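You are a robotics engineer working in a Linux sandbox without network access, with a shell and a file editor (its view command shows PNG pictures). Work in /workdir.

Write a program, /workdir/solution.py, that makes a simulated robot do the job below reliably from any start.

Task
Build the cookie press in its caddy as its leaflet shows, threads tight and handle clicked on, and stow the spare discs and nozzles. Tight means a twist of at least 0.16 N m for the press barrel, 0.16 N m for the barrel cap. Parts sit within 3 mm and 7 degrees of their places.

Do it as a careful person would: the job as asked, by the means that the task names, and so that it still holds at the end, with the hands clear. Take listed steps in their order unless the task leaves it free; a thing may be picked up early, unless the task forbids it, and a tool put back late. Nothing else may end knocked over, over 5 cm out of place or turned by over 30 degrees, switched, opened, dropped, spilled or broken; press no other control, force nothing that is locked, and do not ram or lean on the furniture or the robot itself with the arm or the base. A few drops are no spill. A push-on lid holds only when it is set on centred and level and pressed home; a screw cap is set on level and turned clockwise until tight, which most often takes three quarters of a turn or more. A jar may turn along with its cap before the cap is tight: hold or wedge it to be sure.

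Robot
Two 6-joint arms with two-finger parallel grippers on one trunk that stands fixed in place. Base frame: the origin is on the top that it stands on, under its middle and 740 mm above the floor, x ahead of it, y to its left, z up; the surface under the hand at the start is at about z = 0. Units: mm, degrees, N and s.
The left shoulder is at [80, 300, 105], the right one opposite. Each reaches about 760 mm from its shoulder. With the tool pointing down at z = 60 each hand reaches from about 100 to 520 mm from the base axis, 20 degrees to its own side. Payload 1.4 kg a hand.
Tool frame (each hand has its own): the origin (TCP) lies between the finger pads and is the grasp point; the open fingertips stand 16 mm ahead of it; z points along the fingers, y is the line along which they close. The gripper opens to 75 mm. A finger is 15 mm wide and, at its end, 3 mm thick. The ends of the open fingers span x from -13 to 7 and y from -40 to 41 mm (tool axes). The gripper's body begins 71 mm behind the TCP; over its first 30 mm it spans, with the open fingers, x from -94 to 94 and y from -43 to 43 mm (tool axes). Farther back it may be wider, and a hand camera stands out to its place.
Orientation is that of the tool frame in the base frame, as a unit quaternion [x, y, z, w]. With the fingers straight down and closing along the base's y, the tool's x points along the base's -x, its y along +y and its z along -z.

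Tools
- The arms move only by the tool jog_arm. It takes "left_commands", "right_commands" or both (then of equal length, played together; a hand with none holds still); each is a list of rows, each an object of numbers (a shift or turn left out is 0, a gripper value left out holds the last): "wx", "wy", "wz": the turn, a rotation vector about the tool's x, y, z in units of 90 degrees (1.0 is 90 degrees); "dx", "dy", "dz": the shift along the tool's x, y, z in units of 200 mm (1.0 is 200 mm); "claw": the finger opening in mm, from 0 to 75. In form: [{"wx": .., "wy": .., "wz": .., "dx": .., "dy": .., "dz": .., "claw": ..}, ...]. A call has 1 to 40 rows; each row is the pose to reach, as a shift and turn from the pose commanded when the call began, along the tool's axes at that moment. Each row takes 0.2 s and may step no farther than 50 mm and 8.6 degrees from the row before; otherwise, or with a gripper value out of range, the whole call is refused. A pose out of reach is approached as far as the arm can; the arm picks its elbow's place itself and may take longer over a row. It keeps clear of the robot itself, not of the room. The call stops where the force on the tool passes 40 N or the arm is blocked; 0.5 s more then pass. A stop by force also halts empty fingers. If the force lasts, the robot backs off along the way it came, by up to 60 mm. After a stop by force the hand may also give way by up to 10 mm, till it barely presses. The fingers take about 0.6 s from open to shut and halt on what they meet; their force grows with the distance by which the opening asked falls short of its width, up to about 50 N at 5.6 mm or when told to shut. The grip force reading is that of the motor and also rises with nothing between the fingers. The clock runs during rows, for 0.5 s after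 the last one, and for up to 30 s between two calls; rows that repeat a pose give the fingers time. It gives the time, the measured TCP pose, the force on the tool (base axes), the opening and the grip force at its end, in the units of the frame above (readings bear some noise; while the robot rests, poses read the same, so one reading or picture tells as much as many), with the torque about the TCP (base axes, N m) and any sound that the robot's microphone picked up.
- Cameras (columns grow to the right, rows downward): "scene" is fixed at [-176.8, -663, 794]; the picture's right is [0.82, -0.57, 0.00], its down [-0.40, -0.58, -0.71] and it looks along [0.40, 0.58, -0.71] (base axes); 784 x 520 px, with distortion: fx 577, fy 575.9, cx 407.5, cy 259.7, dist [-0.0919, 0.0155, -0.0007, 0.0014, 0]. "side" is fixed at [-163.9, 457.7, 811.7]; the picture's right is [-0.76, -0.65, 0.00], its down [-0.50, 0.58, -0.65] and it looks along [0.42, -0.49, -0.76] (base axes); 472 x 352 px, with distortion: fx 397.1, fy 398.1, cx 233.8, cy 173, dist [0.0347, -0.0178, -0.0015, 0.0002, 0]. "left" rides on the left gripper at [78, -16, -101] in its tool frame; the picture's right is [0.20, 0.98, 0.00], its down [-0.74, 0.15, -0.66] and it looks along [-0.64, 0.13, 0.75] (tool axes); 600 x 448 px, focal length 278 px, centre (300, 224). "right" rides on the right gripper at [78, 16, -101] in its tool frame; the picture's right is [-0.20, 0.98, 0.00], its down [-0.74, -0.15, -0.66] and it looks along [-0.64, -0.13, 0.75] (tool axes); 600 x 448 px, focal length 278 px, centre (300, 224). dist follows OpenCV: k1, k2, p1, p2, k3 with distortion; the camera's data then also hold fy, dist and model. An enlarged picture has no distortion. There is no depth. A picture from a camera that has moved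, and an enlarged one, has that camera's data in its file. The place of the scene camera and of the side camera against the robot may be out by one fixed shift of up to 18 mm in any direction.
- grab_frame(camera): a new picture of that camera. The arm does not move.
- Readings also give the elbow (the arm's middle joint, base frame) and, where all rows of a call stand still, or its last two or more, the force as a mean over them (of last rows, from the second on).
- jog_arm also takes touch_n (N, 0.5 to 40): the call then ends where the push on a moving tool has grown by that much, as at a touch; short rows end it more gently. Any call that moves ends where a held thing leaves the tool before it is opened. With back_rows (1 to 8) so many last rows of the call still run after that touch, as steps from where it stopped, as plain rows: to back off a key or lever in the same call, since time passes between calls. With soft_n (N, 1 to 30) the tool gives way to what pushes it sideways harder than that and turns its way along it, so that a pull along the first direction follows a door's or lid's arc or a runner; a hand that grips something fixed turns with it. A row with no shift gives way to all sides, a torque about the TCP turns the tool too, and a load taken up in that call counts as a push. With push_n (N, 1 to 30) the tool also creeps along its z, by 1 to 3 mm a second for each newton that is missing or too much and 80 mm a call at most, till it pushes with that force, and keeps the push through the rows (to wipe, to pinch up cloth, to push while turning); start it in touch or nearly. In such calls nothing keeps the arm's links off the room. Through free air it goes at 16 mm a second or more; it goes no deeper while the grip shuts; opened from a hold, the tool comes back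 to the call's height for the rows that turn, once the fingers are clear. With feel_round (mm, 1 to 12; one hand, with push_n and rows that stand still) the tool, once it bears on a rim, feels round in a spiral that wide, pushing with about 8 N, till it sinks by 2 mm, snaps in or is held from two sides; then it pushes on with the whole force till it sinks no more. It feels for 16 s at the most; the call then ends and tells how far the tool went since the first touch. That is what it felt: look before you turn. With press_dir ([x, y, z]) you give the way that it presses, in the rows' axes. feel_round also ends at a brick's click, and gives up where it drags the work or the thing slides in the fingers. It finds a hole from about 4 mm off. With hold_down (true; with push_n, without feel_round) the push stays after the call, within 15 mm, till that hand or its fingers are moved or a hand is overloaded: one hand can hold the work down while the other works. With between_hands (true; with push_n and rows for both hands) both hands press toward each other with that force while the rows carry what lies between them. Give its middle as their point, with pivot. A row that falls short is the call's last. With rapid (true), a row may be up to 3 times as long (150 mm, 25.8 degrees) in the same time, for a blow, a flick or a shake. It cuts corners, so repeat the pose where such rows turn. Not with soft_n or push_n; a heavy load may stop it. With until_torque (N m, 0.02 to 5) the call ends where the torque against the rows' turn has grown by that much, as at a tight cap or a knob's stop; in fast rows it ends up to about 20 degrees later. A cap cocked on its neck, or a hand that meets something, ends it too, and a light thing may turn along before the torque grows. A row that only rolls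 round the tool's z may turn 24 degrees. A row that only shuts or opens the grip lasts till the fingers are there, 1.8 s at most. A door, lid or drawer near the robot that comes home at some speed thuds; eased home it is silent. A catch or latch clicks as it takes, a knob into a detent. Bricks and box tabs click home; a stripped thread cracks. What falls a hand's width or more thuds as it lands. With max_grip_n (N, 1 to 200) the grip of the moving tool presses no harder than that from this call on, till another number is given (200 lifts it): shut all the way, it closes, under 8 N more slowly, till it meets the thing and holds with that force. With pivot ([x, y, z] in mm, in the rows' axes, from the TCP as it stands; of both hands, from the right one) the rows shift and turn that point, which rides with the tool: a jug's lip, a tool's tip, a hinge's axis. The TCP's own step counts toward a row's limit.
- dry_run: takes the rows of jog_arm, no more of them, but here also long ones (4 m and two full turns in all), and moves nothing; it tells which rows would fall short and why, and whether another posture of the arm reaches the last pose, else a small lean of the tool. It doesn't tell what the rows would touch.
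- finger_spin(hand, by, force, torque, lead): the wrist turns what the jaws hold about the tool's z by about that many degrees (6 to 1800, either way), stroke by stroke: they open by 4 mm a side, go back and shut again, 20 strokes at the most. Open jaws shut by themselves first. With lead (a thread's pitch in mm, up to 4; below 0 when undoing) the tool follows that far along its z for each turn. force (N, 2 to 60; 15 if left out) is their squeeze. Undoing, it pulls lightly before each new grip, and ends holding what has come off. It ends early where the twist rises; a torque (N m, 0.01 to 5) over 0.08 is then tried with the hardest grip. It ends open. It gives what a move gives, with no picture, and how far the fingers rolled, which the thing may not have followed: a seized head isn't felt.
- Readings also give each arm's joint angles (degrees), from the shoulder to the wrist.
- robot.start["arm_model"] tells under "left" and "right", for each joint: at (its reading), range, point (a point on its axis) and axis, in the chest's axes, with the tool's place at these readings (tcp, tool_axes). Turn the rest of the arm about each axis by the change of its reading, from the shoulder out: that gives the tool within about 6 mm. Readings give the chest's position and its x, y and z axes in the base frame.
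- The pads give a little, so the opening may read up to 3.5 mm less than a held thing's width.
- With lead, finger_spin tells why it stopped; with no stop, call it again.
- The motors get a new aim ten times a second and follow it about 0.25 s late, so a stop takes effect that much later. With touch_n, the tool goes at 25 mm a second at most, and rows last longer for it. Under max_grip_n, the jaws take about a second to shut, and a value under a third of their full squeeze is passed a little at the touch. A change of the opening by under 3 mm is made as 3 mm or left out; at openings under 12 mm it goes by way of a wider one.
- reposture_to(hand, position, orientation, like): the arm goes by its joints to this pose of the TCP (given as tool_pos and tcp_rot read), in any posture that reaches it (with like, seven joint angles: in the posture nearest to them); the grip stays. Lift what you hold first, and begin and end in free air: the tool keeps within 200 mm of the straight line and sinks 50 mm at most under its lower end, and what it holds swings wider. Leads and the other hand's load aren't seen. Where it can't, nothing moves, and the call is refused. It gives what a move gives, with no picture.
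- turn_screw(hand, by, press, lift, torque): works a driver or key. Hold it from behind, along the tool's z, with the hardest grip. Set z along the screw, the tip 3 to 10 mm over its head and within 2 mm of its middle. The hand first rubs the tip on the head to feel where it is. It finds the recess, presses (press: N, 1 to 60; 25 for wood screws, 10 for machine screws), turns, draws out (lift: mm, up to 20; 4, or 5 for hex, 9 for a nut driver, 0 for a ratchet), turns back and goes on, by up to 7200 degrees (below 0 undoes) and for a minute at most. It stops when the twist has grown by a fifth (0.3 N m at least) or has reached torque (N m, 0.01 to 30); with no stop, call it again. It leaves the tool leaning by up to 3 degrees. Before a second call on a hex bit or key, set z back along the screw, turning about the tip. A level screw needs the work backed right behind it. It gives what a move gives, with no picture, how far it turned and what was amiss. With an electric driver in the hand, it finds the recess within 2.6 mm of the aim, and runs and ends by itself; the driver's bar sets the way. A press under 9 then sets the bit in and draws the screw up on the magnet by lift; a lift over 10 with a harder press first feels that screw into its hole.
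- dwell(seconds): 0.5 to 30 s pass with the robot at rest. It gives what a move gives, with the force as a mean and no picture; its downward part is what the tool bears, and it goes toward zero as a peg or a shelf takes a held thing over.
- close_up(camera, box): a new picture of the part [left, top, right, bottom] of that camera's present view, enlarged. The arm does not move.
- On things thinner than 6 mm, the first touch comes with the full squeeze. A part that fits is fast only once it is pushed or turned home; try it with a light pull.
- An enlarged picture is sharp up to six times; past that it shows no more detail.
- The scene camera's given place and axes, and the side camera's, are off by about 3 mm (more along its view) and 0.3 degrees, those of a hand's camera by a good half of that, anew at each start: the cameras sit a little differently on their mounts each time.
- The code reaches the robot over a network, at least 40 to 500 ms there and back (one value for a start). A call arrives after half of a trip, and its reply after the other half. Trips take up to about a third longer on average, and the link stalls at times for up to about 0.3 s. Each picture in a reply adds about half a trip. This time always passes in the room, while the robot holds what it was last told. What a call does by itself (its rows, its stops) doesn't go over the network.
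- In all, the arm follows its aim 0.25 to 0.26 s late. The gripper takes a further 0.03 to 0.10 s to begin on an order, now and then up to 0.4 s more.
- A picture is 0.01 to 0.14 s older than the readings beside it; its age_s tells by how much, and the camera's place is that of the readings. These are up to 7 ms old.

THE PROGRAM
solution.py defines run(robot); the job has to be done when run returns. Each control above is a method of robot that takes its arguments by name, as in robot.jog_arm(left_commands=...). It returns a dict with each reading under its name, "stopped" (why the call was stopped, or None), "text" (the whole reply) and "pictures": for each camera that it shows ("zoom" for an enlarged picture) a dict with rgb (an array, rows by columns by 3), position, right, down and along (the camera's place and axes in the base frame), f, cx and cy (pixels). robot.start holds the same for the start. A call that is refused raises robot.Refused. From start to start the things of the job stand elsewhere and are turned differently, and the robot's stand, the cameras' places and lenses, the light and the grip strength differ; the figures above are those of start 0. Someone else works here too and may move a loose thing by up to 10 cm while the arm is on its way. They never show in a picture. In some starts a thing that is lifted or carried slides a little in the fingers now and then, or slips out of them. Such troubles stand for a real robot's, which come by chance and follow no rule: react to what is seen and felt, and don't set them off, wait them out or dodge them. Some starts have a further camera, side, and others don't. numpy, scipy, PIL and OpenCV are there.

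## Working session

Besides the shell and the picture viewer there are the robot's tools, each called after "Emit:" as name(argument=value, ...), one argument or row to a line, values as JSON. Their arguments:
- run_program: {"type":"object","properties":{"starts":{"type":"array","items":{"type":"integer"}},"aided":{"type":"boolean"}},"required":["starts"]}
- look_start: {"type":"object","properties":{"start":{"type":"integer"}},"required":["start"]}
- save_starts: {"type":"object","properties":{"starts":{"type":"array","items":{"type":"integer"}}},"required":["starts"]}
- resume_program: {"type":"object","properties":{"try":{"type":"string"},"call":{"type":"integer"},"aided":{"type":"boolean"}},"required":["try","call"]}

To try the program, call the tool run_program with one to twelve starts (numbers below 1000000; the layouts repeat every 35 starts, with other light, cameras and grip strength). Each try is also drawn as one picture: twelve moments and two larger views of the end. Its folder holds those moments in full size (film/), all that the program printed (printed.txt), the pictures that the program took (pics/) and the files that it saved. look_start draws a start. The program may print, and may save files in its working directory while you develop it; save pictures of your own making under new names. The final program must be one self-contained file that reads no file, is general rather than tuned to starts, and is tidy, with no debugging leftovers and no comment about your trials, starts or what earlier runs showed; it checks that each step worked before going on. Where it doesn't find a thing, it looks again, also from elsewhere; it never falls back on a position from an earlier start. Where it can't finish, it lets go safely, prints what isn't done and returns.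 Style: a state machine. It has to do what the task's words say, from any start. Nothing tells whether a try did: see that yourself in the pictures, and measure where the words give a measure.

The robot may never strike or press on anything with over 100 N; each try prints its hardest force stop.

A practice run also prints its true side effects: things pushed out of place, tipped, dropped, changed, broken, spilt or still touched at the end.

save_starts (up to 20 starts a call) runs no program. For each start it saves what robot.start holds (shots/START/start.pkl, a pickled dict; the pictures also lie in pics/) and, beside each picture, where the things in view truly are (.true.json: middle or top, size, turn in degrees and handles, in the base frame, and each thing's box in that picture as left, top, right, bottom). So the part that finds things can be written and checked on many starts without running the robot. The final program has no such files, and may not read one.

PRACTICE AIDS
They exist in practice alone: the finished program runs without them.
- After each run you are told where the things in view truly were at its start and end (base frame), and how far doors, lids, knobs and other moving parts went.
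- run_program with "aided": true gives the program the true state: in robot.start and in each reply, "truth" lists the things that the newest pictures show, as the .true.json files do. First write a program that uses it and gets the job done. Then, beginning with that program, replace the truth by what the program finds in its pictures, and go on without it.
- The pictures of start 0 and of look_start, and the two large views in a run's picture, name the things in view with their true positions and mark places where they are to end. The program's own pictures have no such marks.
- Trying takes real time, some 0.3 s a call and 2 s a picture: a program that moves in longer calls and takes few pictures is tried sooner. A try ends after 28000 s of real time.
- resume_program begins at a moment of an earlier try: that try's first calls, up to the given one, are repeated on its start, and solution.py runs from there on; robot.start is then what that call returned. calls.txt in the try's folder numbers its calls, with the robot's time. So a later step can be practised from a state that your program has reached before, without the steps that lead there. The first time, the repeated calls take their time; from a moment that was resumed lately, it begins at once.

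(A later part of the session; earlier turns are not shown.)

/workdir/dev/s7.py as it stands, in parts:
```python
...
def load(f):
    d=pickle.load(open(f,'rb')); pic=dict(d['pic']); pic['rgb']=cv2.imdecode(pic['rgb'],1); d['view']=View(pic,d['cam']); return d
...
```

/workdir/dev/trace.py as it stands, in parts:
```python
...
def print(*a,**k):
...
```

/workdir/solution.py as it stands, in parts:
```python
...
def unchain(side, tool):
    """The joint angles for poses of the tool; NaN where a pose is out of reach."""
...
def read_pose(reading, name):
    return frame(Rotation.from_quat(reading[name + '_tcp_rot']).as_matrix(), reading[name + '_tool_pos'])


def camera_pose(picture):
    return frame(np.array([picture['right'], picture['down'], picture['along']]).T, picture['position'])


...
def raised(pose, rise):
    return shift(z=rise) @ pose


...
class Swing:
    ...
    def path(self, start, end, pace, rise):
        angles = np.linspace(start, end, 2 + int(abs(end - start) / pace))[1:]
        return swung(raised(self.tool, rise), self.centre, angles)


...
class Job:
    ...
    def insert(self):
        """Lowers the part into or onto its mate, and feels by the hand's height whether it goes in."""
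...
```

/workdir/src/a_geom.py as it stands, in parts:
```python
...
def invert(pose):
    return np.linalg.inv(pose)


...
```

```bash
cd /workdir; cat src/g_sight.py; for s in 117659 15742 235573 249264 286676 468820 658935 839293; do echo $s $((s%35)); done; cat dev/rs.py dev/resume.txt dev/until.py dev/fake.py | head -80
```

```text
# ---------------------------------------------------------------- looking about

RESTING = (12, 12, 1.5, 0.5, 0.5, 10)
UNCALIBRATED = (15, 15, 15, 4, 4, 5)
PEERING = 12.0


def relocate(shape, pose, view, scene, reach=20.0, turns=(0,), leeway=RESTING):
    """Fits a thing that should rest about at that pose."""
    middle, count = carry(pose, [shape.middle])[0], 1 if shape.reach > 90 else 4
    found = [pair for angle in turns for pair in slide(shape, swung(pose, middle, angle), view, scene, reach, count)]
    scores, starts = map(np.array, zip(*found))
    fits = []
    for start in starts[peaks(scores, starts[:, :3, 3], 2, count)]:
        ray = carry(start, [shape.middle])[0] - view.eye
        if ray[Z] < -0.3 * length(ray):
            start = shift(*ray * (pose[Z, 3] - start[Z, 3]) / ray[Z]) @ start
        fits.append(align(shape, start, [view], scene, raised(start, pose[Z, 3] - start[Z, 3]), leeway))
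    return max(fits, key=lambda fit: fit.match)


def slid_fit(shape, pose, pads, views, scene, leeway):
    """The best fit of a held thing that may have swung round the pads and slid between them."""
    def pinched(tried):
        return shape.distance(carry(invert(tried), [pads[:3, 3]]))[0] < 5

    def shown(tried):
        return len(outline(shape, tried, views[0], scene)[0])

    poses = [pads @ turn(Y, angle) @ invert(pads) @ pose @ shift(z=along)
             for angle, along in grid(np.arange(-84, 85, 6), np.arange(-72, 73, 12))]
    enough = 0.45 * shown(pose)
    starts = [slide(shape, tried, views[0], scene, 10)[0]
              for tried in poses if pinched(tried) and shown(tried) > enough]
    fits = [Fit(pose, 0.0, None)]
    for _, start in sorted(starts, key=lambda found: -found[0])[:5]:
        prior = shift(*-pads[:3, Y] * ((start - pose)[:3, 3] @ pads[:3, Y])) @ start
        fits.append(align(shape, start, views, scene, prior, np.maximum(leeway, (8, 0, 8, 0, 8, 0)), pads[:3, :3]))
    return max(fits, key=lambda fit: fit.match * pinched(fit.pose))


def levelled(seen, rest):
    """The rest pose, moved over the table to where the thing is seen."""
    spin = (seen[:3, :3] @ rest[:3, :3].T)[:2, :2]
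    pose = turn(Z, np.degrees(np.arctan2(spin[1, 0] - spin[0, 1], np.trace(spin)))) @ rest
    pose[:2, 3] = seen[:2, 3]
    return pose


def aslant(sights, axis):
    """1 for sights at 45 degrees to the axis; 0 for those along it or across it."""
    return np.abs(np.sin(2 * np.radians(angle_between(sights, axis))))


class Lookout:
    """Postures from which an arm's camera can look at the table."""

    def __init__(self, world, arm):
        self.world, self.arm, self.visited = world, arm, []
        angles = world.random.uniform([-115, -45, 45, 35, 40, -100], [115, 50, 140, 83, 140, 100], (14000, 6))
        tools = chain(arm.side, angles)[:, 5]
        self.angles = angles[(tools[:, Z, 3] > 110) & (tools[:, Z, 3] < 400) & (tools[:, Z, Z] < -0.35)]
        fingers = fingers_shape(PEERING), np.eye(4)
        self.view = Overview(arm.picture, arm.lens, [fingers], np.zeros((0, 3)), np.zeros(0))

    def sharpness(self, points, angles=None):
        """For each posture and point: 0 if the point is out of sight, and nearer 1 the better it is seen."""
        angles = self.angles if angles is None else angles
        if len(angles) > 200:
            return np.vstack([self.sharpness(points, some) for some in np.array_split(angles, len(angles) // 150)])
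        tools = self.arm.tool(angles)
        pixels = self.view.project(carry(invert(tools), points))
        sight = points - (tools @ self.arm.lens)[:, None, :3, 3]
        steep = -sight[..., Z] / length(sight)
        shown = self.view.holds(pixels, 25) & self.view.shows(pixels)
        return (shown * np.clip(2.5 * steep - 0.4, 0, 1) * np.minimum(300 / length(sight), 1)).astype(np.float32)

    def novelty(self):
        """Nearer 1 the more a posture differs from those visited lately."""
        visited = np.reshape(self.visited[-8:], (-1, 6))
        return length((self.angles[:, None] - visited) * [1, 1, 1, 1, 1, 0.5]).min(1, initial=70) / 70

    def go(self, merit):
        """Moves to the best posture that can be reached; tells whether there was one."""
        arm, world = self.arm, self.world
        merit = merit - 1e-4 * merit.max() * length((self.angles - arm.angles) * World.JOINT_LEVERS)
        for batch in np.array_split(np.argsort(-merit), len(merit) // 200)[:15]:
            batch = batch[merit[batch] > 0]
            if not len(batch):
                break
            for best in batch[world.clearance(arm, self.angles[batch], 75, world.obstacles()) > 12][:3]:
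                try:
                    world.travel(arm, self.angles[best], None if arm.load else PEERING)
                except NoWay:
                    continue
                self.visited.append(self.angles[best])
                return True
        return False

    def sights(self, points, angles):
        return unit((self.arm.tool(angles) @ self.arm.lens)[..., :3, 3] - points.mean(0))

    def faces(self, points, axis):
        """Whether the camera has a good view of the points already, aslant to the axis."""
        angles = self.arm.angles[None]
        return self.sharpness(points, angles).mean() > 0.3 and aslant(self.sights(points, angles), axis)[0] > 0.45

    def face(self, points, axes=()):
        """Moves to a new view of the points, aslant to the axes and past an arm that holds something."""
        merit, sights = self.sharpness(points).mean(1) * self.novelty(), self.sights(points, self.angles)
        for axis in axes:
            merit *= 0.1 + aslant(sights, axis)
        for other in self.world.arms:
            if other.load and other is not self.arm:
                balls = other.body(other.links(other.angles), other.opening) - points.mean(0)
                beside = np.sqrt(np.maximum(length(balls) ** 2 - np.maximum(sights @ balls.T, 0) ** 2, 0))
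                merit *= np.clip((beside - other.spheres[:, 4])[:, other.spheres[:, 4] > 10].min(1) / 25, 0.02, 1)
        return self.go(merit)


class Survey:
    """Looks over the table with the hands' cameras, to find things and to chart what else stands there."""

    PLACES = grid(np.arange(-20, 660, 35.0), np.arange(-900, 720, 35.0), [0.0])

    def __init__(self, world):
        self.world, self.views, self.stand = world, [], [(stand_shape(), np.eye(4))]
        self.lookouts = {arm: Lookout(world, arm) for arm in world.arms}

    def overview(self, arm):
        picture, pose = arm.photo()
        balls, radii = [], []
        for other in self.world.arms:
            big = (other.spheres[:, 4] > 10) & ((other.spheres[:, 0] < 5) | (other is not arm))
            balls.append(other.body(other.links(other.angles), other.opening)[big])
            radii.append(other.spheres[big, 4] + 5)
        hand = [arm.fingers()] + [(thing.shape, thing.pose) for thing in self.world.riders(arm)]
        return Overview(picture, pose, hand, np.vstack(balls), np.concatenate(radii))

    def tour(self, places, interest, stops):
        """Goes to the lookouts that show most of the places of interest, and yields each arm and its view."""
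        prospects = {arm: np.minimum(lookout.sharpness(places), 0.6) for arm, lookout in self.lookouts.items()}
        seen = np.zeros(len(places))
        for _ in range(stops):
            gains = {arm: np.maximum(prospect - seen, 0) @ interest * np.minimum(2 * self.lookouts[arm].novelty(), 1)
                     for arm, prospect in prospects.items()}
            able = (arm for arm in sorted(gains, key=lambda arm: -gains[arm].max())
                    if gains[arm].max() > 0.012 * interest.sum() and self.lookouts[arm].go(gains[arm]))
            arm = next(able, None)
            if arm is None:
                return
            view = self.overview(arm)
            yield arm, view
            sharp = self.lookouts[arm].sharpness(places, arm.angles[None])[0]
            seen = np.maximum(seen, sharp * view.shows(view.project(places)))

    def nearness(self, points, reach, places=PLACES):
        return np.exp(-(length(places[:, None, :2] - np.array(points)[:, :2]).min(1) / reach) ** 2)

    def search(self, wanted, interest, stops, leeway=RESTING):
        """Looks from one posture after another until the wanted things are found."""
        for arm, view in self.tour(self.PLACES, interest, stops):
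            self.views.append(view)
            for name in dict.fromkeys(thing.name for thing in wanted if not thing.known):
                self.spot(arm, view, [thing for thing in wanted if thing.name == name and not thing.known], leeway)
            view.slopes.clear()
            if all(thing.known for thing in wanted):
                return

    def spot(self, arm, view, missing, leeway):
        """Looks closely at the likeliest places for missing things of one kind."""
        world, kind, shape = self.world, missing[0].kind, self.world.whole(missing[0])
        view.explain(world.shapes() + self.stand)
        pitch = np.clip(np.median(shape.high - shape.low) / 10, 3, 10)
        table = grid(np.arange(-50, 660, pitch), np.arange(-950, 750, pitch), [0.0])
        table[:, Z] = world.ground(table)
        near_solid, candidates = grown(view.solid, 3), []
        rests = [(rest, kind.sure_match) for rest in kind.rests]
        rests += [(fall, kind.sure_match + 0.08) for fall in kind.falls if missing[0].handled]
        for rest, enough in rests:
            middles = table + [0, 0, carry(rest, [shape.middle])[0, Z]]
            pixels = view.project(middles)
            spots = table[view.shows(pixels) & view.pick(near_solid, pixels) & (length(middles - view.eye) < 620)]
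            period = 360 / len(kind.spins) if rest is kind.rests[0] else 360
            scores, poses = view.sweep(shape, rest, spots, np.arange(0, period, np.clip(800 / shape.reach, 6, 20)))
            candidates += [(scores[best], poses[best], period, enough)
                           for best in peaks(scores, spots, 0.5 * shape.reach + 15, 5)
                           if scores[best] > np.interp(shape.reach, [30, 100, 160], [0.25, 0.13, 0.06])]
        for _, guess, period, enough in sorted(candidates, key=lambda found: -found[0])[:len(missing) + len(rests)]:
            middle = carry(guess, [shape.middle])[0]
            if not missing or any(length(thing.middle - middle) < 28 for thing in world.things if thing.standing):
                continue
            close = arm.look(box_corners(shape, guess, 15 + 0.15 * shape.reach), 4)
            fits = [relocate(shape, swung(guess, middle, angle), close, world.scene(), 10 + 0.1 * shape.reach,
                             (-5, 0, 5) if period > 15 else (0,), leeway) for angle in np.arange(0, period, 180)]
            fit = max(fits, key=lambda fit: fit.match)
            trace('spot', missing[0], close, shape, fit, score=_)
            if fit.match > enough:
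                missing.pop().put(levelled(fit.pose, guess))

    def chart(self, near=(), stops=0):
        """Brings the furniture up to date, and looks again at what is in doubt near some points."""
        world = self.world
        for view in self.views:
            view.explain(world.shapes() + self.stand)
            world.furniture.carve(view)
        self.views = []
        world.furniture.build([(thing.shape, thing.pose) for thing in world.things if thing.standing])
        if stops:
            doubts = world.furniture.doubts()
            doubts = doubts[np.argsort(-self.nearness(near, 110, doubts))[:2400:3]]
            self.views = [view for _, view in self.tour(doubts, self.nearness(near, 110, doubts), stops)]
            self.chart()


class Calibration:
    """A Kalman filter over both arms' errors and the caddy's place, fed with views of the caddy."""

    def __init__(self, arms, caddy):
        self.arms, self.caddy = arms, caddy
        self.spread = np.diag(np.r_[ERROR_SPREAD, ERROR_SPREAD, 20, 20, 5] ** 2)

    def forget_caddy(self):
        self.spread[-3:] = self.spread[:, -3:] = 0
        self.spread[-3:, -3:] = np.diag([60, 60, 20]) ** 2

    def update(self, arm, view, fit):
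        """Takes in one view of the caddy, unless it is at odds with the others; tells whether it was taken."""
        in_camera = invert(view.pose) @ fit.pose
        size = len(ERROR_GUESS)
        first = size * self.arms.index(arm)
        used = np.r_[first:first + size, -3:0]

        def caddy_pose(step):
            return nudge(self.caddy.pose, np.r_[step[-3:-1], 0, 0, 0, step[-1]])

        def miss(step):
            tool = arm.tool(errors=arm.errors + step[first:first + size])
            return twist_between(caddy_pose(step), tool @ arm.lens @ in_camera)

        step = np.zeros(len(self.spread))
        for _ in range(2):
            now, slopes = miss(step), np.zeros((6, len(step)))
            slopes[:, used] = np.transpose([(miss(step + 0.01 * way) - now) * 100 for way in np.eye(len(step))[used]])
            by_joints = slopes[:, first:first + 6] * [0.1, 0.04, 0.04, 0.08, 0.1, 0.1]
            noise = 4 * fit.spread + by_joints @ by_joints.T + np.diag([0.3, 0.3, 0.3, 0.05, 0.05, 0.05]) ** 2
            weight = invert(slopes @ self.spread @ slopes.T + noise)
            surprise = slopes @ step - now
            gain = self.spread @ slopes.T @ weight
            step = gain @ surprise
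        if surprise @ weight @ surprise > 40:
            return False
        self.spread = self.spread - gain @ slopes @ self.spread
        self.caddy.put(caddy_pose(step))
        for other, change in zip(self.arms, step[:-3].reshape(2, -1)):
            other.errors = other.errors + change
        return True


117659 24
15742 27
235573 23
249264 29
286676 26
468820 30
658935 25
839293 28

import glob as _g
RESUME=open('/workdir/dev/resume.txt').read().strip()
_ls=load_state
def load_state(path,robot):
    job=_ls(path,robot)
    for s,n in zip(job.steps,leaflet_steps()):
        for k,v in vars(n).items():
            if k not in vars(s) or k in('mouth','leans','lift','play'): setattr(s,k,v)
    for t in job.world.things:
        for k,v in vars(Thing(t.name)).items(): t.__dict__.setdefault(k,v)
    job.world.__dict__.setdefault('daring',0.0)
    for a in job.arms: a.__dict__.setdefault('troubles',[]); a.__dict__.setdefault('barred',[]); a.sounds=''
    return job
/workdir/runs/039_start80/ck_161_choose_purple.pkl

def UNTIL(job):
    last=open('/workdir/dev/until.txt').read().strip()
    names=[s.name for s in job.steps]; job.steps=job.steps[:len(names)-names[::-1].index(last)]
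from util import *
import time
NAMES={'cookie press caddy':'caddy','six-sided foot ring':'ring','plunger':'plunger','icing nozzle':'nozzle','press barrel':'barrel','barrel cap':'cap','plunger handle':'handle','disc drainer':'drainer',**{c+' pattern disc':c for c in('red',*SLOTS)}}
def truepose(t):
    k=NAMES[t['name']]; c=np.array(t['centre']); R=turn(Z,t['yaw'])
    if k in SLOTS or k=='red': return shift(*c)@R@turn(X,t['tilt'])
    if k=='drainer': return shift(c[0],c[1],0)@R
    return shift(*c)@R@turn(Y,t['tilt'])@shift(z=-t['size'][2]/2)
def truths(s):
    out=[]
    for f in glob.glob(f'/workdir/shots/{s}/pics/*.true.json'):
        for t in json.load(open(f))['things']:
            if not any(o['name']==t['name'] and o['centre']==t['centre'] for o in out): out.append(t)
    return out
class FakeRobot:
    def __init__(s,n): s.start=pickle.load(open(f'/workdir/shots/{n}/start.pkl','rb'))
def fakeworld(n,wedge=False):
    r=FakeRobot(n); arms=[Arm(r,'left',1),Arm(r,'right',-1)]; things=[]
    for t in truths(n):
        if t['name'] in NAMES and NAMES[t['name']]!='drainer': th=Thing(NAMES[t['name']]); th.put(truepose(t)); things.append(th)
    red=[t for t in things if t.name=='red'][0]; d=Thing('drainer'); d.put(red.pose@shift(0,45,-18)); things.append(d)
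    w=World(arms,things); F=w.furniture; P=F.places; cy=[t for t in things if t.name=='caddy'][0].pose[1,3]
    if wedge: F.seen_through=~((np.abs(P[...,1]-cy)<215)&(P[...,2]<270)&behind_backdrop(P)); F.build()
    for a in arms: a.angles=a.goal=a.aim=REST.copy()
    return w
def heightmap(w):
    F=w.furniture; H=((F.field==0)[...,:32]*np.arange(1,33)).max(-1)*10; H=H[::-1,::-1][10:100]
    im=cv2.applyColorMap(np.clip(H*0.85,0,255).astype(np.uint8),cv2.COLORMAP_JET)[...,::-1].copy(); im[H==0]=255; im=cv2.resize(im,None,fx=3.5,fy=3.5,interpolation=cv2.INTER_NEAREST)
    for t in w.things:
        if t.known:
            c=carry(t.pose,t.kind.skin if t.name not in('caddy','drainer') else rectangle(*t.shape.high[:2],0))
            cv2.polylines(im,[cv2.convexHull((np.c_[1095-c[:,1],745-c[:,0]]*0.35).astype(np.int32))],True,(0,0,0))
    return im
```

```bash
cd /workdir; ls runs/047_start15742 | grep ck_; grep -n -A14 "== choose ring\|== choose nozzle" runs/047_start15742/log.txt | tail -60 | cut -c1-190; cat runs/051_start440222/printed.txt | head -8; ls runs/051_start440222/pics | tail -70 | grep png | tr '\n' ' '; sed -n 1,307p src/d_arm.py
```

```text
ck_119_choose_green.pkl
ck_144_choose_blue.pkl
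ck_174_choose_yellow.pkl
ck_202_choose_purple.pkl
ck_232_choose_nozzle.pkl
ck_262_choose_nozzle.pkl
ck_292_choose_nozzle.pkl
ck_320_choose_nozzle.pkl
ck_335_choose_ring.pkl
ck_365_choose_ring.pkl
ck_36_take_stock_green.pkl
ck_396_choose_red.pkl
ck_420_choose_barrel.pkl
ck_481_choose_barrel.pkl
ck_494_choose_plunger.pkl
ck_496_choose_plunger.pkl
ck_510_choose_plunger.pkl
ck_554_choose_plunger.pkl
ck_621_choose_cap.pkl
ck_654_choose_handle.pkl
ck_92_choose_green.pkl
170-283    [76] refit caddy m=0.66 moved [ 0.5 -0.5  0.5 -0.3 -0.1 -0.2] 
171-287    down 4.0 [ 0.3  0.1  5.8 -0.1 -0.1  0. ] [ 0.6 -0.4  0.7] 
172-288    down -5.0 [ 0.4 -0.  -0.3 -0.3 -0.2 -0.1] [ 1.8 -1.5  2.7] 
--
177:292 == choose nozzle t=None real=900
178-292 !! CHECKPOINT choose_nozzle call 292
179-292 == vet nozzle t=None real=900
180-292 == approach nozzle t=None real=900
181-292    plan nozzle right lean 0 final 10 from [ 421.2 -180.8    0. ]
182-294    [79] approach nozzle m=0.80 moved [-1.6  0.5  0.9] err [-3.8  2.   0.9] tilt 0 incaddy [-319.1  150.4   20. ]
183-294 == grasp nozzle t=None real=908
184-304    grasp 20.6 [ 0.2 -0.  -0.5  0.1 -0.   0.3]
185-305 == bring nozzle t=579.7 real=929
186-307    [80] refit caddy m=0.75 moved [-0.1 -0.6  0.1 -0.1 -0.3  0.2] 
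187-307    [81] in hand nozzle m=0.68 moved [-0.1 -0.2  0.5 -0.2 -0.1 -0. ] err [ 0.2 -0.3  1.1] tilt 0 incaddy [110.4 -23.7  89. ]
188-307 == insert nozzle t=None real=947
189-313    [82] refit caddy m=0.67 moved [ 0.7  0.6  0.  -0.1 -0.5 -0. ] 
190-315    down 4.0 [ 0.1 -0.3  5.6 -0.   0.2 -0.2] [0.8 0.  0.2] 
191-316    down -5.0 [ 0.6 -0.7  0.1 -0.   0.2 -0.2] [ 1.  -1.5  3.5] 
--
196:320 == choose nozzle t=None real=986
197-320 !! CHECKPOINT choose_nozzle call 320
198-320 == vet ring t=None real=986
199-320 == approach ring t=None real=986
200-320    plan ring right lean 20 final 27 from [  96.8 -830.3    0. ]
201-322    [85] approach ring m=0.62 moved [ 0.1 -2.5  0.6] err [ 2.4 -4.   0.6] tilt 0 incaddy [ 303.8 -222.3   14. ]
202-322 == grasp ring t=None real=993
203-334 !! Setback: the fingers did not get round the ring part
204-334 == recover ring t=620.9 real=1010
205:335 == choose ring t=622.4 real=1011
206-335 !! CHECKPOINT choose_ring call 335
207-335 == vet ring t=622.4 real=1012
208-335 == approach ring t=622.4 real=1012
209-335    plan ring right lean 30 final 34 from [  96.8 -832.8    0. ]
210-337    [86] approach ring m=0.61 moved [1.5 2.1 0.3] err [ 3.9 -1.9  0.3] tilt 0 incaddy [ 303.8 -222.3   14. ]
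211-337 == grasp ring t=None real=1017
212-348    grasp 50.7 [ 0.2 -1.4  1.   0.  -0.  -0. ]
213-349 == bring ring t=641.5 real=1034
214-351    [87] refit caddy m=0.56 moved [-0.4  0.6  0.5 -0.5  0.1  0.2] 
215-351    [88] in hand ring m=0.48 moved [ 0.7 -1.1 -0.1  0.4  0.  -0. ] err [ 0.1 -0.4  0.7] tilt 1 incaddy [-1.   0.1 59. ]
216-351 == insert ring t=None real=1046
217-354    [89] refit caddy m=0.42 moved [ 0.4  0.8  0.6 -0.2 -0.4  0.2] 
218-359    down -5.0 [ 0.5 -1.3  6.3 -0.5 -0.  -0.3] [-3.5  1.8  7.7] 
219-361    down stirred [ 0.3 -1.4 -0.1 -0.3  0.3 -0.3] [-1.1  0.7  3.3] 
--
224:365 == choose ring t=None real=1100
225-365 !! CHECKPOINT choose_ring call 365
226-365 == vet red t=None real=1102
227-365 == approach red t=None real=1102
228-365    plan red right lean 0 final 45 from [ 205.8 -228.8   18. ]
229-367    [92] refit drainer m=0.65 moved [ 0.7 -0.5 -2.1 -0.1 -0.6  0.1] 
230-367    [93] approach red m=0.65 moved [-0.8  0.2 -1.2] err [-0.9 -1.  -1.2] tilt 0 incaddy [-287.9  -67.2   18. ]
231-367 == grasp red t=None real=1109
232-377    grasp 38.5 [-0.1 -0.7 -0.5 -0.1  0.2  0. ]
233-378 == bring red t=689.9 real=1123
234-380    [94] refit caddy m=0.59 moved [-0.8 -0.7  0.5  0.  -0.2 -0.1] 
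235-380    [95] in hand red m=0.71 moved [-0.1 -0.2  2.2  0.3  0.3  0. ] err [-0.4 -0.2  0.7] tilt 1 incaddy [-2.8  2.3 70. ]
236-380 == insert red t=None real=1129
237-385    [96] refit caddy m=0.56 moved [ 0.5  0.1  0.2 -0.  -0.1  0.1] 
238-388    down -5.0 [-0.2 -0.6  7.9 -0.2 -0.3  0. ] [ 2.9 -1.8 11.3] 
numpy/linalg/_linalg.py:2431: RuntimeWarning: invalid value encountered in det
  r = _umath_linalg.det(a, signature=signature)
Setback: SVD did not converge
Setback: there is no way to take the ring part to its place
Setback: there is no way to take the ring part to its place
Setback: there is no way to take the ring part to its place
Setback: there is no way to take the ring part to its place
Setback: there is no way to take the ring part to its place
333_left.png 335_left.png 337_left.png 339_left.png 342_left.png 344_left.png 346_left.png 348_left.png 350_left.png 353_left.png 355_left.png 357_left.png 359_left.png 362_left.png 364_left.png 366_left.png 368_left.png 370_left.png 372_left.png 375_left.png 377_left.png 379_left.png 381_left.png 383_left.png 385_left.png 388_left.png 390_left.png 392_left.png 394_left.png 396_left.png 399_left.png 401_left.png 403_left.png 405_left.png 407_left.png # ---------------------------------------------------------------- an arm and its model

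UPPER_ARM, FOREARM, FOREARM_BEND, WRIST = 264.0, 252.24, 13.76, 74.0
FLANGE = shift(44, 0, 166)
FOOT_BOX = (36, 100, 50)
SURELY_FREE = 14.0  # closer to the robot itself than this, a hand may be held back
NO_LOAD = np.zeros((0, 3))
JOINT_LOW = np.array([-148, -88, 2, -88, 2, -118.0])
JOINT_HIGH = np.array([173, 118, 175, 88, 178, 118.0])
JOINT_STIFFNESS = np.array([80, 80, 80, 10, 10, 10.0])
REST = np.array([0, -30, 85, 80, 90, 0.0])
LINK_MASSES = ((1, 1.24, (0, 0, 132)), (2, 0.85, (-30, 0, 122)), (3, 0.46, (0, 0, 37)), (4, 0.35, (0, 0, 5)),
               (5, 0.7, (-39, 0, -96)))

# What the readings don't know: joint offsets, joint give under weight (degrees per N m),
# and a twist each at the arm's foot and at its tool.
ERROR_GUESS = np.r_[np.zeros(6), 0, 0.05, 0.05, 0.5, 1.4, 0, 0, 0, 0, 0, -1.43, 0, np.zeros(6)]
ERROR_SPREAD = np.r_[1.5, 1.5, 1.5, 3, 3, 3, 1e-3, 0.03, 0.05, 0.25, 0.6, 1e-3,
                     3, 3, 1.5, 0.3, 0.3, 1e-3, 2, 2, 3, 0.3, 0.3, 1e-3]


def chain(side, angles):
    """The frames of the six links, the last being the tool's."""
    q = np.moveaxis(np.asarray(angles, float), -1, 0)
    links = [shift(60, side * 300, 104.8) @ turn(Z, -side * q[0]) @ shift(20)]
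    links.append(links[-1] @ turn(Y, q[1]))
    links.append(links[-1] @ shift(z=UPPER_ARM) @ turn(Y, q[2]))
    links.append(links[-1] @ shift(*turn(Y, -FOREARM_BEND)[:3, 2] * FOREARM) @ turn(Y, q[3]))
    links.append(links[-1] @ shift(z=WRIST) @ turn(X, -side * (q[4] - 90)))
    links.append(links[-1] @ turn(Z, -side * q[5]) @ FLANGE)
    return np.stack(links, -3)


def unchain(side, tool):
    """The joint angles for poses of the tool; NaN where a pose is out of reach."""
    wrist = (tool @ invert(FLANGE))[..., :3, 3] - [60, side * 300, 104.8]
    swing = heading(wrist)
    local = turn(Z, -swing) @ tool
    pitch = wrap(np.degrees(np.arctan2(local[..., 0, 2], local[..., 2, 2])) - 120) + 120
    lean = -np.degrees(np.arcsin(np.clip(local[..., 1, 2], -1, 1)))
    roll = heading((turn(X, -lean) @ turn(Y, -pitch) @ local)[..., 0])
    out = length(wrist[..., :2]) - 20 - WRIST * np.sin(np.radians(pitch))
    up = wrist[..., 2] - WRIST * np.cos(np.radians(pitch))
    cosine = (out ** 2 + up ** 2 - UPPER_ARM ** 2 - FOREARM ** 2) / (2 * UPPER_ARM * FOREARM)
    bend = np.arccos(np.where(np.abs(cosine) <= 1, cosine, np.nan))
    shoulder = np.degrees(np.arctan2(out, up) - np.arctan2(FOREARM * np.sin(bend), UPPER_ARM + FOREARM * cosine))
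    elbow = np.degrees(bend) + FOREARM_BEND
    return np.stack([-side * swing, shoulder, elbow, pitch - shoulder - elbow, 90 - side * lean, -side * roll], -1)


def joint_axes(side, links):
    """A point on each joint's axis and the axis itself."""
    points = links[..., :3, 3][..., [0, 1, 2, 3, 4, 4], :]
    points[..., 0, :] = 60, side * 300, 0
    axes = [-side * links[..., 0, :3, 2], *(links[..., i, :3, 1] for i in (1, 2, 3)),
            -side * links[..., 4, :3, 0], -side * links[..., 5, :3, 2]]
    return points, np.stack(axes, -2)


def weight_torques(side, angles):
    links = chain(side, angles)
    points, axes = joint_axes(side, links)
    torques = np.zeros(np.shape(angles))
    for link, mass, centre in LINK_MASSES:
        lever = carry(links[..., link, :, :], [centre]) - points
        torques += (np.cross(lever, [0, 0, -9.81e-3 * mass]) * axes).sum(-1) * (np.arange(6) <= link)
    return torques


def mast_gap(points, radius=0.0):
    """How far spheres keep from the mast between the arms."""
    x, y, z = np.moveaxis(points, -1, 0)
    return np.hypot(x + 0.31 * np.maximum(z - 60, 0), y) - np.where(z - radius < 90, 50, 32) - radius


def joint_room(angles):
    """Degrees to the nearest joint limit; negative for angles that can't be had."""
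    return np.nan_to_num(np.minimum(angles - JOINT_LOW, JOINT_HIGH - angles).min(-1), nan=-99)


def sphere_table(side):
    """Rows of (link, x, y, z, radius, margin, jaw); jaw tells which way a sphere goes as the fingers open."""
    rows = [(0, -20, 0, z, 48, 10, 0) for z in (-85, -45)] + [(0, -5, 0, 0, 52, 10, 0)]
    rows += [(1, 0, 0, z, 36, 15, 0) for z in range(50, 240, 36)] + [(2, -15, 0, 5, 54, 15, 0)]
    rows += [(2, -60, 0, z, 36, 15, 0) for z in range(25, 246, 44)]
    rows += [(3, 0, 0, 10, 42, 12, 0), (3, -45, 0, 50, 44, 12, 0), (4, 0, 0, 5, 40, 12, 0)]
    rows += [(5, -44, 0, z, 36, 10, 0) for z in (-140, -110)]
    rows += [(5, x, y, -80, 20, 6, 0) for x in (-76, -44, -12) for y in (-28, 0, 28)]
    rows += [(5, x, -0.2 * side * x, 0.3 * x - 140, 12, 8, 0) for x in (0, 20, 40, 60)]
    rows += [(5, 82, -16 * side, -107, 23, 8, 0)]
    for z, back, radius, count, margin in ((14.5, -6.5, 1.5, 3, 0.5), (8, -12, 1.8, 4, 1), (0, -18, 2.3, 4, 1.5),
                                           (-10, -26, 3.3, 4, 2), (-21, -37, 5.5, 4, 2), (-34, -49, 8, 4, 3),
                                           (-48, -66, 11, 4, 3), (-61, -92, 13, 4, 4)):
        rows += [(5, x, jaw * radius, z, radius, margin, jaw)
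                 for x in np.linspace(back + radius, 7 - radius, count) for jaw in (1, -1)]
    return np.array(rows, float)


class Setback(Exception):
    """A step did not work out; the job thinks again."""


def read_pose(reading, name):
    return frame(Rotation.from_quat(reading[name + '_tcp_rot']).as_matrix(), reading[name + '_tool_pos'])


def camera_pose(picture):
    return frame(np.array([picture['right'], picture['down'], picture['along']]).T, picture['position'])


def zoom_box(view, points, most=5.0):
    """The part of a view, as close_up takes it, that holds these points."""
    pixels = np.clip(view.project(points), 0, view.size)
    low, high = pixels.min(0), pixels.max(0)
    half = view.size / 2 * np.clip(((high - low) / view.size).max(), 1 / most, 1)
    middle = np.clip((low + high) / 2, half, view.size - half)
    return np.r_[middle - half, middle + half].tolist()


class Arm:
    """One arm. Joint angles are those that it reads; poses are where the tool truly is."""

    def __init__(self, robot, name, side):
        self.robot, self.name, self.side = robot, name, side
        self.errors = ERROR_GUESS.copy()
        self.spheres = sphere_table(side)
        self.load, self.in_step, self.sounds = None, False, ''
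        self.troubles, self.barred = [], []
        self.take(robot.start)
        self.goal = self.aim = self.angles
        self.picture = robot.start['pictures'][name]
        self.mount = invert(read_pose(robot.start, name)) @ camera_pose(self.picture)
        fingers = align(fingers_shape(self.opening), np.eye(4), [View(self.picture, self.mount)], [], np.eye(4),
                        (2, 2, 2, 0.15, 0.15, 0.15), widths=(6, 4, 2.5, 1.5, 1))
        self.lens = invert(fingers.pose) @ self.mount if fingers.match > 0.5 else self.mount

    def take(self, reading):
        self.angles = unchain(self.side, read_pose(reading, self.name))
        self.opening = reading[self.name + '_opening']
        self.sounds += str(reading.get('heard') or '')
        self.reading = reading

    def slack(self, angles, errors):
        return errors[:6] + errors[6:12] * weight_torques(self.side, angles)

    def ends(self, errors):
        foot = shift(60, self.side * 300)
        return nudge(foot, errors[12:18]) @ invert(foot), nudge(np.eye(4), errors[18:])

    def links(self, angles, errors=None):
        errors = self.errors if errors is None else errors
        foot, tip = self.ends(errors)
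        links = foot @ chain(self.side, angles + self.slack(angles, errors))
        links[..., 5, :, :] = links[..., 5, :, :] @ tip
        return links

    def tool(self, angles=None, errors=None):
        return self.links(self.angles if angles is None else angles, errors)[..., 5, :, :]

    def solve(self, tool):
        foot, tip = self.ends(self.errors)
        true = unchain(self.side, invert(foot) @ tool @ invert(tip))
        return true - self.slack(true - self.slack(true, self.errors), self.errors)

    def body(self, links, opening):
        """The middles of the spheres that make up the arm."""
        local = self.spheres[:, 1:4] + self.spheres[:, 6:] * [0, opening / 2, 0]
        return np.concatenate([carry(links[..., i, :, :], local[self.spheres[:, 0] == i]) for i in range(6)], -2)

    def own_gap(self, angles, opening, load=NO_LOAD):
        """How far the hand and its load keep from the arm's shoulder, the feet of both arms and the mast."""
        links = chain(self.side, angles)
        spheres = np.concatenate([self.body(links, opening), carry(links[:, 5], load)], 1)
        link, radius = np.vstack([self.spheres[:, [0, 4]], np.tile([6, 0], (len(load), 1))]).T
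        trunk, hand = link <= 1, link >= 4
        shoulder = (length(spheres[:, hand, None] - spheres[:, None, trunk]) - radius[trunk]).min(2) - radius[hand]
        off_foot = np.abs(np.abs(spheres[:, link == 5] - [60, 0, 0]) - [0, 300, 0])
        foot = length(np.maximum(off_foot - FOOT_BOX, 0)) - radius[link == 5]
        return np.hstack([shoulder, foot, mast_gap(spheres, radius)]).min(1)

    def may_reach(self, angles, opening):
        """Whether the robot lets the hand go there."""
        if self.own_gap(angles[None], opening)[0] > SURELY_FREE:
            return True
        return 'no clear posture' not in self.robot.dry_run(**self.commands([angles], opening))['text']

    def photo(self, points=None, most=5.0):
        """A new picture of the hand's camera, enlarged on the points if there are any, and the camera's pose."""
        if points is None:
            picture = self.robot.grab_frame(camera=self.name)['pictures'][self.name]
        else:
            box = zoom_box(View(self.picture, self.tool() @ self.lens), points, most)
            picture = self.robot.close_up(camera=self.name, box=box)['pictures']['zoom']
        self.angles = unchain(self.side, camera_pose(picture) @ invert(self.mount))
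        return picture, self.tool() @ self.lens

    def look(self, points, most=5.0):
        return View(*self.photo(points, most))

    def fingers(self):
        return fingers_shape(self.opening), self.tool()

    def get_in_step(self):
        """Makes the commanded pose known again, as a stopped call leaves it open."""
        pose = chain(self.side, self.angles)[5]
        try:
            self.take(self.robot.reposture_to(hand=self.name, position=pose[:3, 3].tolist(),
                                              orientation=Rotation.from_matrix(pose[:3, :3]).as_quat().tolist()))
        except self.robot.Refused:
            return
        self.goal = self.aim = unchain(self.side, pose)
        self.in_step = True

    def commands(self, path, claw):
        """The rows that take the tool through these joint angles."""
        steps = invert(chain(self.side, self.aim)[5]) @ chain(self.side, path)[:, 5]
        rows = [dict(zip(('dx', 'dy', 'dz', 'wx', 'wy', 'wz'),
                         (twist_between(np.eye(4), step) / np.repeat([200, 90], 3)).tolist())) for step in steps]
        return {self.name + '_commands': rows if claw is None else [dict(row, claw=float(claw)) for row in rows]}

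    def send(self, path, claw=None, **options):
        """Commands the joint angles row by row; tells whether they all ran."""
        path = np.vstack([np.linspace(start, end, 2 + int(self.strides(start, end, 48, 8.4)))[1:]
                          for start, end in zip([self.aim, *path], path)])
        for first in range(0, len(path), 40):
            part = path[first:first + 40]
            self.take(self.robot.jog_arm(**self.commands(part, claw), **options))
            self.aim = part[-1]
            held_back = any('out of reach' in key for key in self.reading)
            if held_back:
                self.barred.append(self.aim)
            if held_back or self.reading['stopped']:
                self.goal = self.aim = self.angles
                self.in_step = False
                return False
        return True

    def strides(self, start, end, pace, swivel):
        """How many rows a straight joint move takes, if the tool may shift and turn that much in each."""
        tools = chain(self.side, np.linspace(start, end, 13))[:, 5]
        steps = invert(tools[:-1]) @ tools[1:]
        turns = np.degrees(Rotation.from_matrix(steps[:, :3, :3]).magnitude())
        return 12 * max(length(steps[:, :3, 3]).max() / pace, turns.max() / swivel)

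    def paced(self, corners, pace):
        """Rows along straight joint moves through the corners, easing in and out of each."""
        rows = []
        for start, end in zip(corners, corners[1:]):
            share = np.linspace(0, 1, 2 + int(1.3 * self.strides(start, end, pace, 8)))[1:]
            rows += list(start + (end - start) * (share - 0.04 * np.sin(2 * np.pi * share))[:, None])
        return rows

    def follow(self, corners, claw=None):
        pace = 30 if self.load else 45
        if not self.send(self.paced([self.aim] + list(corners), pace) + [corners[-1]] * 2, claw):
            raise Setback(f'the {self.name} arm was stopped on its way')
        self.goal = self.aim

    def glide(self, tool, pace=12.0):
        """Moves the tool straight to a pose, keeping the lead that the command has over the goal."""
        start = self.tool(self.goal)
        twist = twist_between(start, tool)
        count = int(np.ceil(max(length(twist[:3]) / pace, length(twist[3:]) / 5, 1)))
        self.pass_through([nudge(start, twist * k / count) for k in range(1, count + 1)])

    def stir(self, tool, radius):
        """Circles out from a pose and back in, so that a part that has caught on a rim slips in."""
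        share = np.linspace(0, 1, 25)
        offsets = radius * np.sin(np.pi * share)[:, None] * turn(Z, 1080 * share)[:, :3, X]
        self.pass_through(shift(*offsets.T) @ tool)

    def pass_through(self, tools):
        path = self.solve(np.array([*tools, tools[-1]]))
        if joint_room(path).min() < -4:
            raise Setback(f'the {self.name} arm cannot reach there')
        path = self.within_limits(path)
        if not self.send(self.within_limits(path + self.aim - self.goal)):
            raise Setback(f'the {self.name} arm was stopped')
        self.goal = path[-1]

    def within_limits(self, angles):
        return np.clip(angles, JOINT_LOW + 0.1, JOINT_HIGH - 0.1)

    def settle(self, tool, pace=12.0, weights=(1, 1, 0.5, 1.5, 1.5, 1.5), within=0.7):
        """Glides to a pose in free air, then leads the command until the readings agree with it."""
        self.glide(tool, pace)
        for _ in range(3):
            here = self.tool()
            miss = twist_between(here, tool)
            if length(miss * weights) < within:
                break
            lead = self.solve(nudge(here, 0.9 * miss * np.sign(weights))) - self.angles
            aim = self.goal + np.clip(self.aim + lead - self.goal, -1.5, 1.5)
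            if not self.send(self.within_limits([aim, aim])):
                raise Setback(f'the {self.name} arm was stopped')

    def lead_for(self, force):
        """How far the command must lead the soft joints for the tool to push with that force."""
        links = chain(self.side, self.angles)
        points, axes = joint_axes(self.side, links)
        return np.degrees((axes * np.cross((links[5, :3, 3] - points) / 1000, force)).sum(1) / JOINT_STIFFNESS)

    def set_jaws(self, opening, rows=4, **options):
        if not self.send([self.aim] * rows, opening, **options):
            raise Setback(f'the {self.name} hand met something as its fingers moved')
```

```bash
cd /workdir; ls runs/051_start440222/pics | grep -v left | tail -12; sed -n 280,300p runs/051_start440222/calls.txt; cat > /tmp/q.py <<'E'
import sys; sys.path.insert(0,'/workdir')
from solution import *
import json,glob
np.set_printoptions(suppress=True,linewidth=200,precision=2)
fs=sorted(glob.glob('/workdir/runs/051_start440222/pics/*.json'))
fs=[f for f in fs if 'left' not in f]
print(json.load(open(fs[-1])).keys(), fs[0])
E
python /tmp/q.py; cat runs/051_start440222/pics/$(ls runs/051_start440222/pics | grep -v left | grep json | tail -1)
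```

```text
292_zoom.json
292_zoom.png
294_zoom.json
294_zoom.png
309_zoom.json
309_zoom.png
314_zoom.json
314_zoom.png
325_zoom.json
325_zoom.png
327_zoom.json
327_zoom.png
280 510.7 s jog_arm
281 511.6 s jog_arm
282 513.0 s jog_arm
283 514.2 s jog_arm
284 515.2 s jog_arm
285 516.8 s jog_arm
286 518.4 s jog_arm
287 518.4 s close_up
288 521.8 s jog_arm
289 521.8 s close_up
290 523.1 s jog_arm
291 530.0 s jog_arm
292 530.1 s grab_frame
293 538.5 s jog_arm
294 538.6 s grab_frame
295 549.5 s jog_arm
296 549.5 s grab_frame
297 553.4 s jog_arm
298 553.4 s grab_frame
299 564.5 s jog_arm
300 564.6 s grab_frame
dict_keys(['position', 'right', 'down', 'along', 'f', 'cx', 'cy', 'age_s']) /workdir/runs/051_start440222/pics/000_right.json
{"position": [64.8, -731.3, 142.3], "right": [0.9472, 0.3208, -0.0017], "down": [0.1518, -0.4434, 0.8834], "along": [0.2825, -0.837, -0.4686], "f": 528.1, "cx": 265.7, "cy": 425.2, "age_s": 0.096}
```

Emit:
save_starts(
  starts=[440222],
)

```text
shots/440222: start.pkl, pics/000_scene.true.json, pics/000_right.true.json, pics/000_left.true.json, pics/000_side.true.json
```

```bash
cd /workdir; cat > /tmp/q.py <<'E'
import sys; sys.path.insert(0,'/workdir')
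from solution import *
import json,glob,pickle
np.set_printoptions(suppress=True,linewidth=200,precision=2)
st=pickle.load(open('/workdir/shots/440222/start.pkl','rb'))
mount=invert(read_pose(st,'right'))@camera_pose(st['pictures']['right'])
print({k:v for k,v in st.items() if 'joint' in k}, unchain(-1,read_pose(st,'right')), unchain(1,read_pose(st,'left')))
print(st['arm_model']['right'])
for n in ('325_zoom','327_zoom'):
    p=json.load(open(f'/workdir/runs/051_start440222/pics/{n}.json')); print(p)
E
python /tmp/q.py; ls runs/051_start440222/pics | sed -n 125,160p | tr '\n' ' '; cat src/a_geom.py
```

```text
{'left_joint angles': [0.4, 25.5, 0.0, 76.2, 79.3, 89.9, 0.5], 'right_joint angles': [0.4, 26.5, 0.0, 73.5, 81.6, 89.6, 0.3]} [ 0.41 26.47 73.61 81.51 89.65  0.29] [ 0.37 25.63 76.16 79.35 89.88  0.48]
{'at': [0.37, 26.51, 0.0, 73.5, 81.62, 89.6, 0.31], 'range': [[-148.0, 173.0], [-88.0, 118.0], [0.0, 0.0], [2.0, 175.0], [-88.0, 88.0], [2.0, 178.0], [-118.0, 118.0]], 'point': [[60.0, -300.0, -40.9], [80.0, -299.8, 0.0], [80.0, -299.8, 0.0], [197.8, -299.1, 236.3], [449.5, -297.5, 252.8], [486.9, -297.3, 177.7], [446.4, -297.3, 143.5]], 'axis': [[0.0, 0.0, 1.0], [-0.0064, 1.0, 0.0], [0.0, 0.0, 0.0], [-0.0064, 1.0, 0.0], [-0.0064, 1.0, 0.0], [-0.9996, -0.0064, 0.0285], [-0.0286, 0.0068, -0.9996]], 'slides': [False, False, False, False, False, False, False], 'tcp': [398.7, -296.4, 13.8], 'tool_axes': [[-0.9996, -0.001, 0.0285], [-0.0008, 1.0, 0.0068], [-0.0286, 0.0068, -0.9996]]}
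{'position': [257.3, -555.8, 183.0], 'right': [0.9091, 0.4145, -0.041], 'down': [0.3276, -0.6507, 0.685], 'along': [0.2573, -0.6362, -0.7274], 'f': 543.8, 'cx': 273.5, 'cy': 429.8, 'age_s': 0.1}
{'position': [64.8, -731.3, 142.3], 'right': [0.9472, 0.3208, -0.0017], 'down': [0.1518, -0.4434, 0.8834], 'along': [0.2825, -0.837, -0.4686], 'f': 528.1, 'cx': 265.7, 'cy': 425.2, 'age_s': 0.096}
249_zoom.json 249_zoom.png 253_zoom.json 253_zoom.png 262_zoom.json 262_zoom.png 264_zoom.json 264_zoom.png 278_zoom.json 278_zoom.png 283_zoom.json 283_zoom.png 292_zoom.json 292_zoom.png 294_zoom.json 294_zoom.png 309_zoom.json 309_zoom.png 314_zoom.json 314_zoom.png 325_zoom.json 325_zoom.png 327_zoom.json 327_zoom.png 330_left.json 330_left.png 333_left.json 333_left.png 335_left.json 335_left.png 337_left.json 337_left.png 339_left.json 339_left.png 342_left.json 342_left.png """Builds the cookie press in its caddy and stows the spare discs and nozzles.

Lengths are in mm, angles in degrees and poses are 4 x 4 matrices in the base frame.
Things are found by fitting their edges in the pictures; the job itself is the state
machine in class Job at the end of this file.
"""
from collections import namedtuple

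import cv2
import numpy as np
from scipy import ndimage
from scipy.sparse.csgraph import dijkstra
from scipy.spatial import ConvexHull
from scipy.spatial.transform import Rotation

# ---------------------------------------------------------------- poses

X, Y, Z = 0, 1, 2


def shift(x=0.0, y=0.0, z=0.0):
    offset = np.stack(np.broadcast_arrays(x, y, z), -1)
    pose = np.tile(np.eye(4), offset.shape[:-1] + (1, 1))
    pose[..., :3, 3] = offset
    return pose


def turn(axis, angle):
    angle = np.radians(angle)
    a, b = (axis + 1) % 3, (axis + 2) % 3
    pose = np.tile(np.eye(4), np.shape(angle) + (1, 1))
    pose[..., a, a] = pose[..., b, b] = np.cos(angle)
    pose[..., b, a], pose[..., a, b] = np.sin(angle), -np.sin(angle)
    return pose


def frame(axes, origin):
    pose = np.eye(4)
    left, _, right = np.linalg.svd(axes)
    pose[:3, :3], pose[:3, 3] = left @ right, origin
    return pose


def invert(pose):
    return np.linalg.inv(pose)


def carry(pose, points):
    """The points of a frame, told in the frame that the pose is given in."""
    return np.asarray(points, float) @ np.swapaxes(pose[..., :3, :3], -1, -2) + pose[..., None, :3, 3]


def nudge(pose, twist):
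    """Shifts the pose by twist[:3] and turns it about its origin by twist[3:]."""
    moved = pose.copy()
    moved[:3, :3] = Rotation.from_rotvec(np.radians(twist[3:])).as_matrix() @ pose[:3, :3]
    moved[:3, 3] += twist[:3]
    return moved


def twist_between(start, end):
    spin = Rotation.from_matrix(end[:3, :3] @ start[:3, :3].T).as_rotvec()
    return np.r_[end[:3, 3] - start[:3, 3], np.degrees(spin)]


def length(vector):
    return np.linalg.norm(vector, axis=-1)


def unit(vector):
    return vector / np.maximum(length(vector), 1e-9)[..., None]


def angle_between(a, b):
    return np.degrees(np.arccos(np.clip((unit(a) * unit(b)).sum(-1), -1, 1)))


def heading(vector):
    return np.degrees(np.arctan2(vector[..., 1], vector[..., 0]))


def wrap(angle, period=360.0):
    return (angle + period / 2) % period - period / 2


def grid(*axes):
    return np.stack(np.meshgrid(*axes, indexing='ij'), -1).reshape(-1, len(axes))
```

```bash
cd /workdir; cat > /tmp/q.py <<'E'
import sys; sys.path.insert(0,'/workdir')
from solution import *
import json,glob,pickle
np.set_printoptions(suppress=True,linewidth=200,precision=2)
st=pickle.load(open('/workdir/shots/440222/start.pkl','rb'))
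mount=invert(read_pose(st,'right'))@camera_pose(st['pictures']['right'])
for n in ('325_zoom','327_zoom'):
    p=json.load(open(f'/workdir/runs/051_start440222/pics/{n}.json')); t=camera_pose(p)@invert(mount); print(t[:3,3],t[:3,2],unchain(-1,t))
    for dz in (0,-4,-8,-12,-20,-40): print(dz,unchain(-1,raised(t,dz)))
# how the solved angles compare with the read ones near the stretched elbow
E
python /tmp/q.py; grep -h "plan " runs/04[789]*/log.txt | wc -l; cat > /tmp/q2.py <<'E'
import sys; sys.path.insert(0,'/workdir')
from solution import *
import json,glob,pickle,re
np.set_printoptions(suppress=True,linewidth=200,precision=1)
rows=[]
for d in sorted(glob.glob('/workdir/runs/04[5-9]_*')+glob.glob('/workdir/runs/05*_*')):
    best=None
    for f in sorted(glob.glob(d+'/pics/*_zoom.json')):
        p=json.load(open(f))
    rows.append(d)
print(len(rows))
E
ls runs/047_start15742/pics | head -20; python - <<'E'
import pickle,glob
print(glob.glob('/workdir/runs/047_start15742/d08[56].pkl'))
E
```

```text
[ 288.27 -633.27   84.74] [-0.02 -0.05 -1.  ] [-54.37  39.84  59.78  78.68  92.76  -0.79]
0 [-54.37  39.84  59.78  78.68  92.76  -0.79]
-4 [-54.37  39.76  60.82  77.72  92.76  -0.79]
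-8 [-54.37  39.71  61.82  76.77  92.76  -0.79]
-12 [-54.37  39.67  62.79  75.84  92.76  -0.79]
-20 [-54.37  39.66  64.63  74.01  92.76  -0.79]
-40 [-54.37  39.92  68.75  69.63  92.76  -0.79]
[ 100.21 -836.03   76.01] [ 0.11 -0.34 -0.93] [-85.23  63.79  18.01  77.77  85.17 -24.9 ]
0 [-85.23  63.79  18.01  77.77  85.17 -24.9 ]
-4 [-85.23  61.37  23.8   74.4   85.17 -24.9 ]
-8 [-85.23  60.09  27.26  72.22  85.17 -24.9 ]
-12 [-85.23  59.18  29.96  70.43  85.17 -24.9 ]
-20 [-85.23  57.93  34.22  67.42  85.17 -24.9 ]
-40 [-85.23  56.34  41.81  61.41  85.17 -24.9 ]
407
000_left.json
000_left.png
000_right.json
000_right.png
000_scene.json
000_scene.png
000_side.json
000_side.png
008_left.json
008_left.png
009_zoom.json
009_zoom.png
012_left.json
012_left.png
016_right.json
016_right.png
019_right.json
019_right.png
020_zoom.json
020_zoom.png
['/workdir/runs/047_start15742/d086.pkl', '/workdir/runs/047_start15742/d085.pkl']
```

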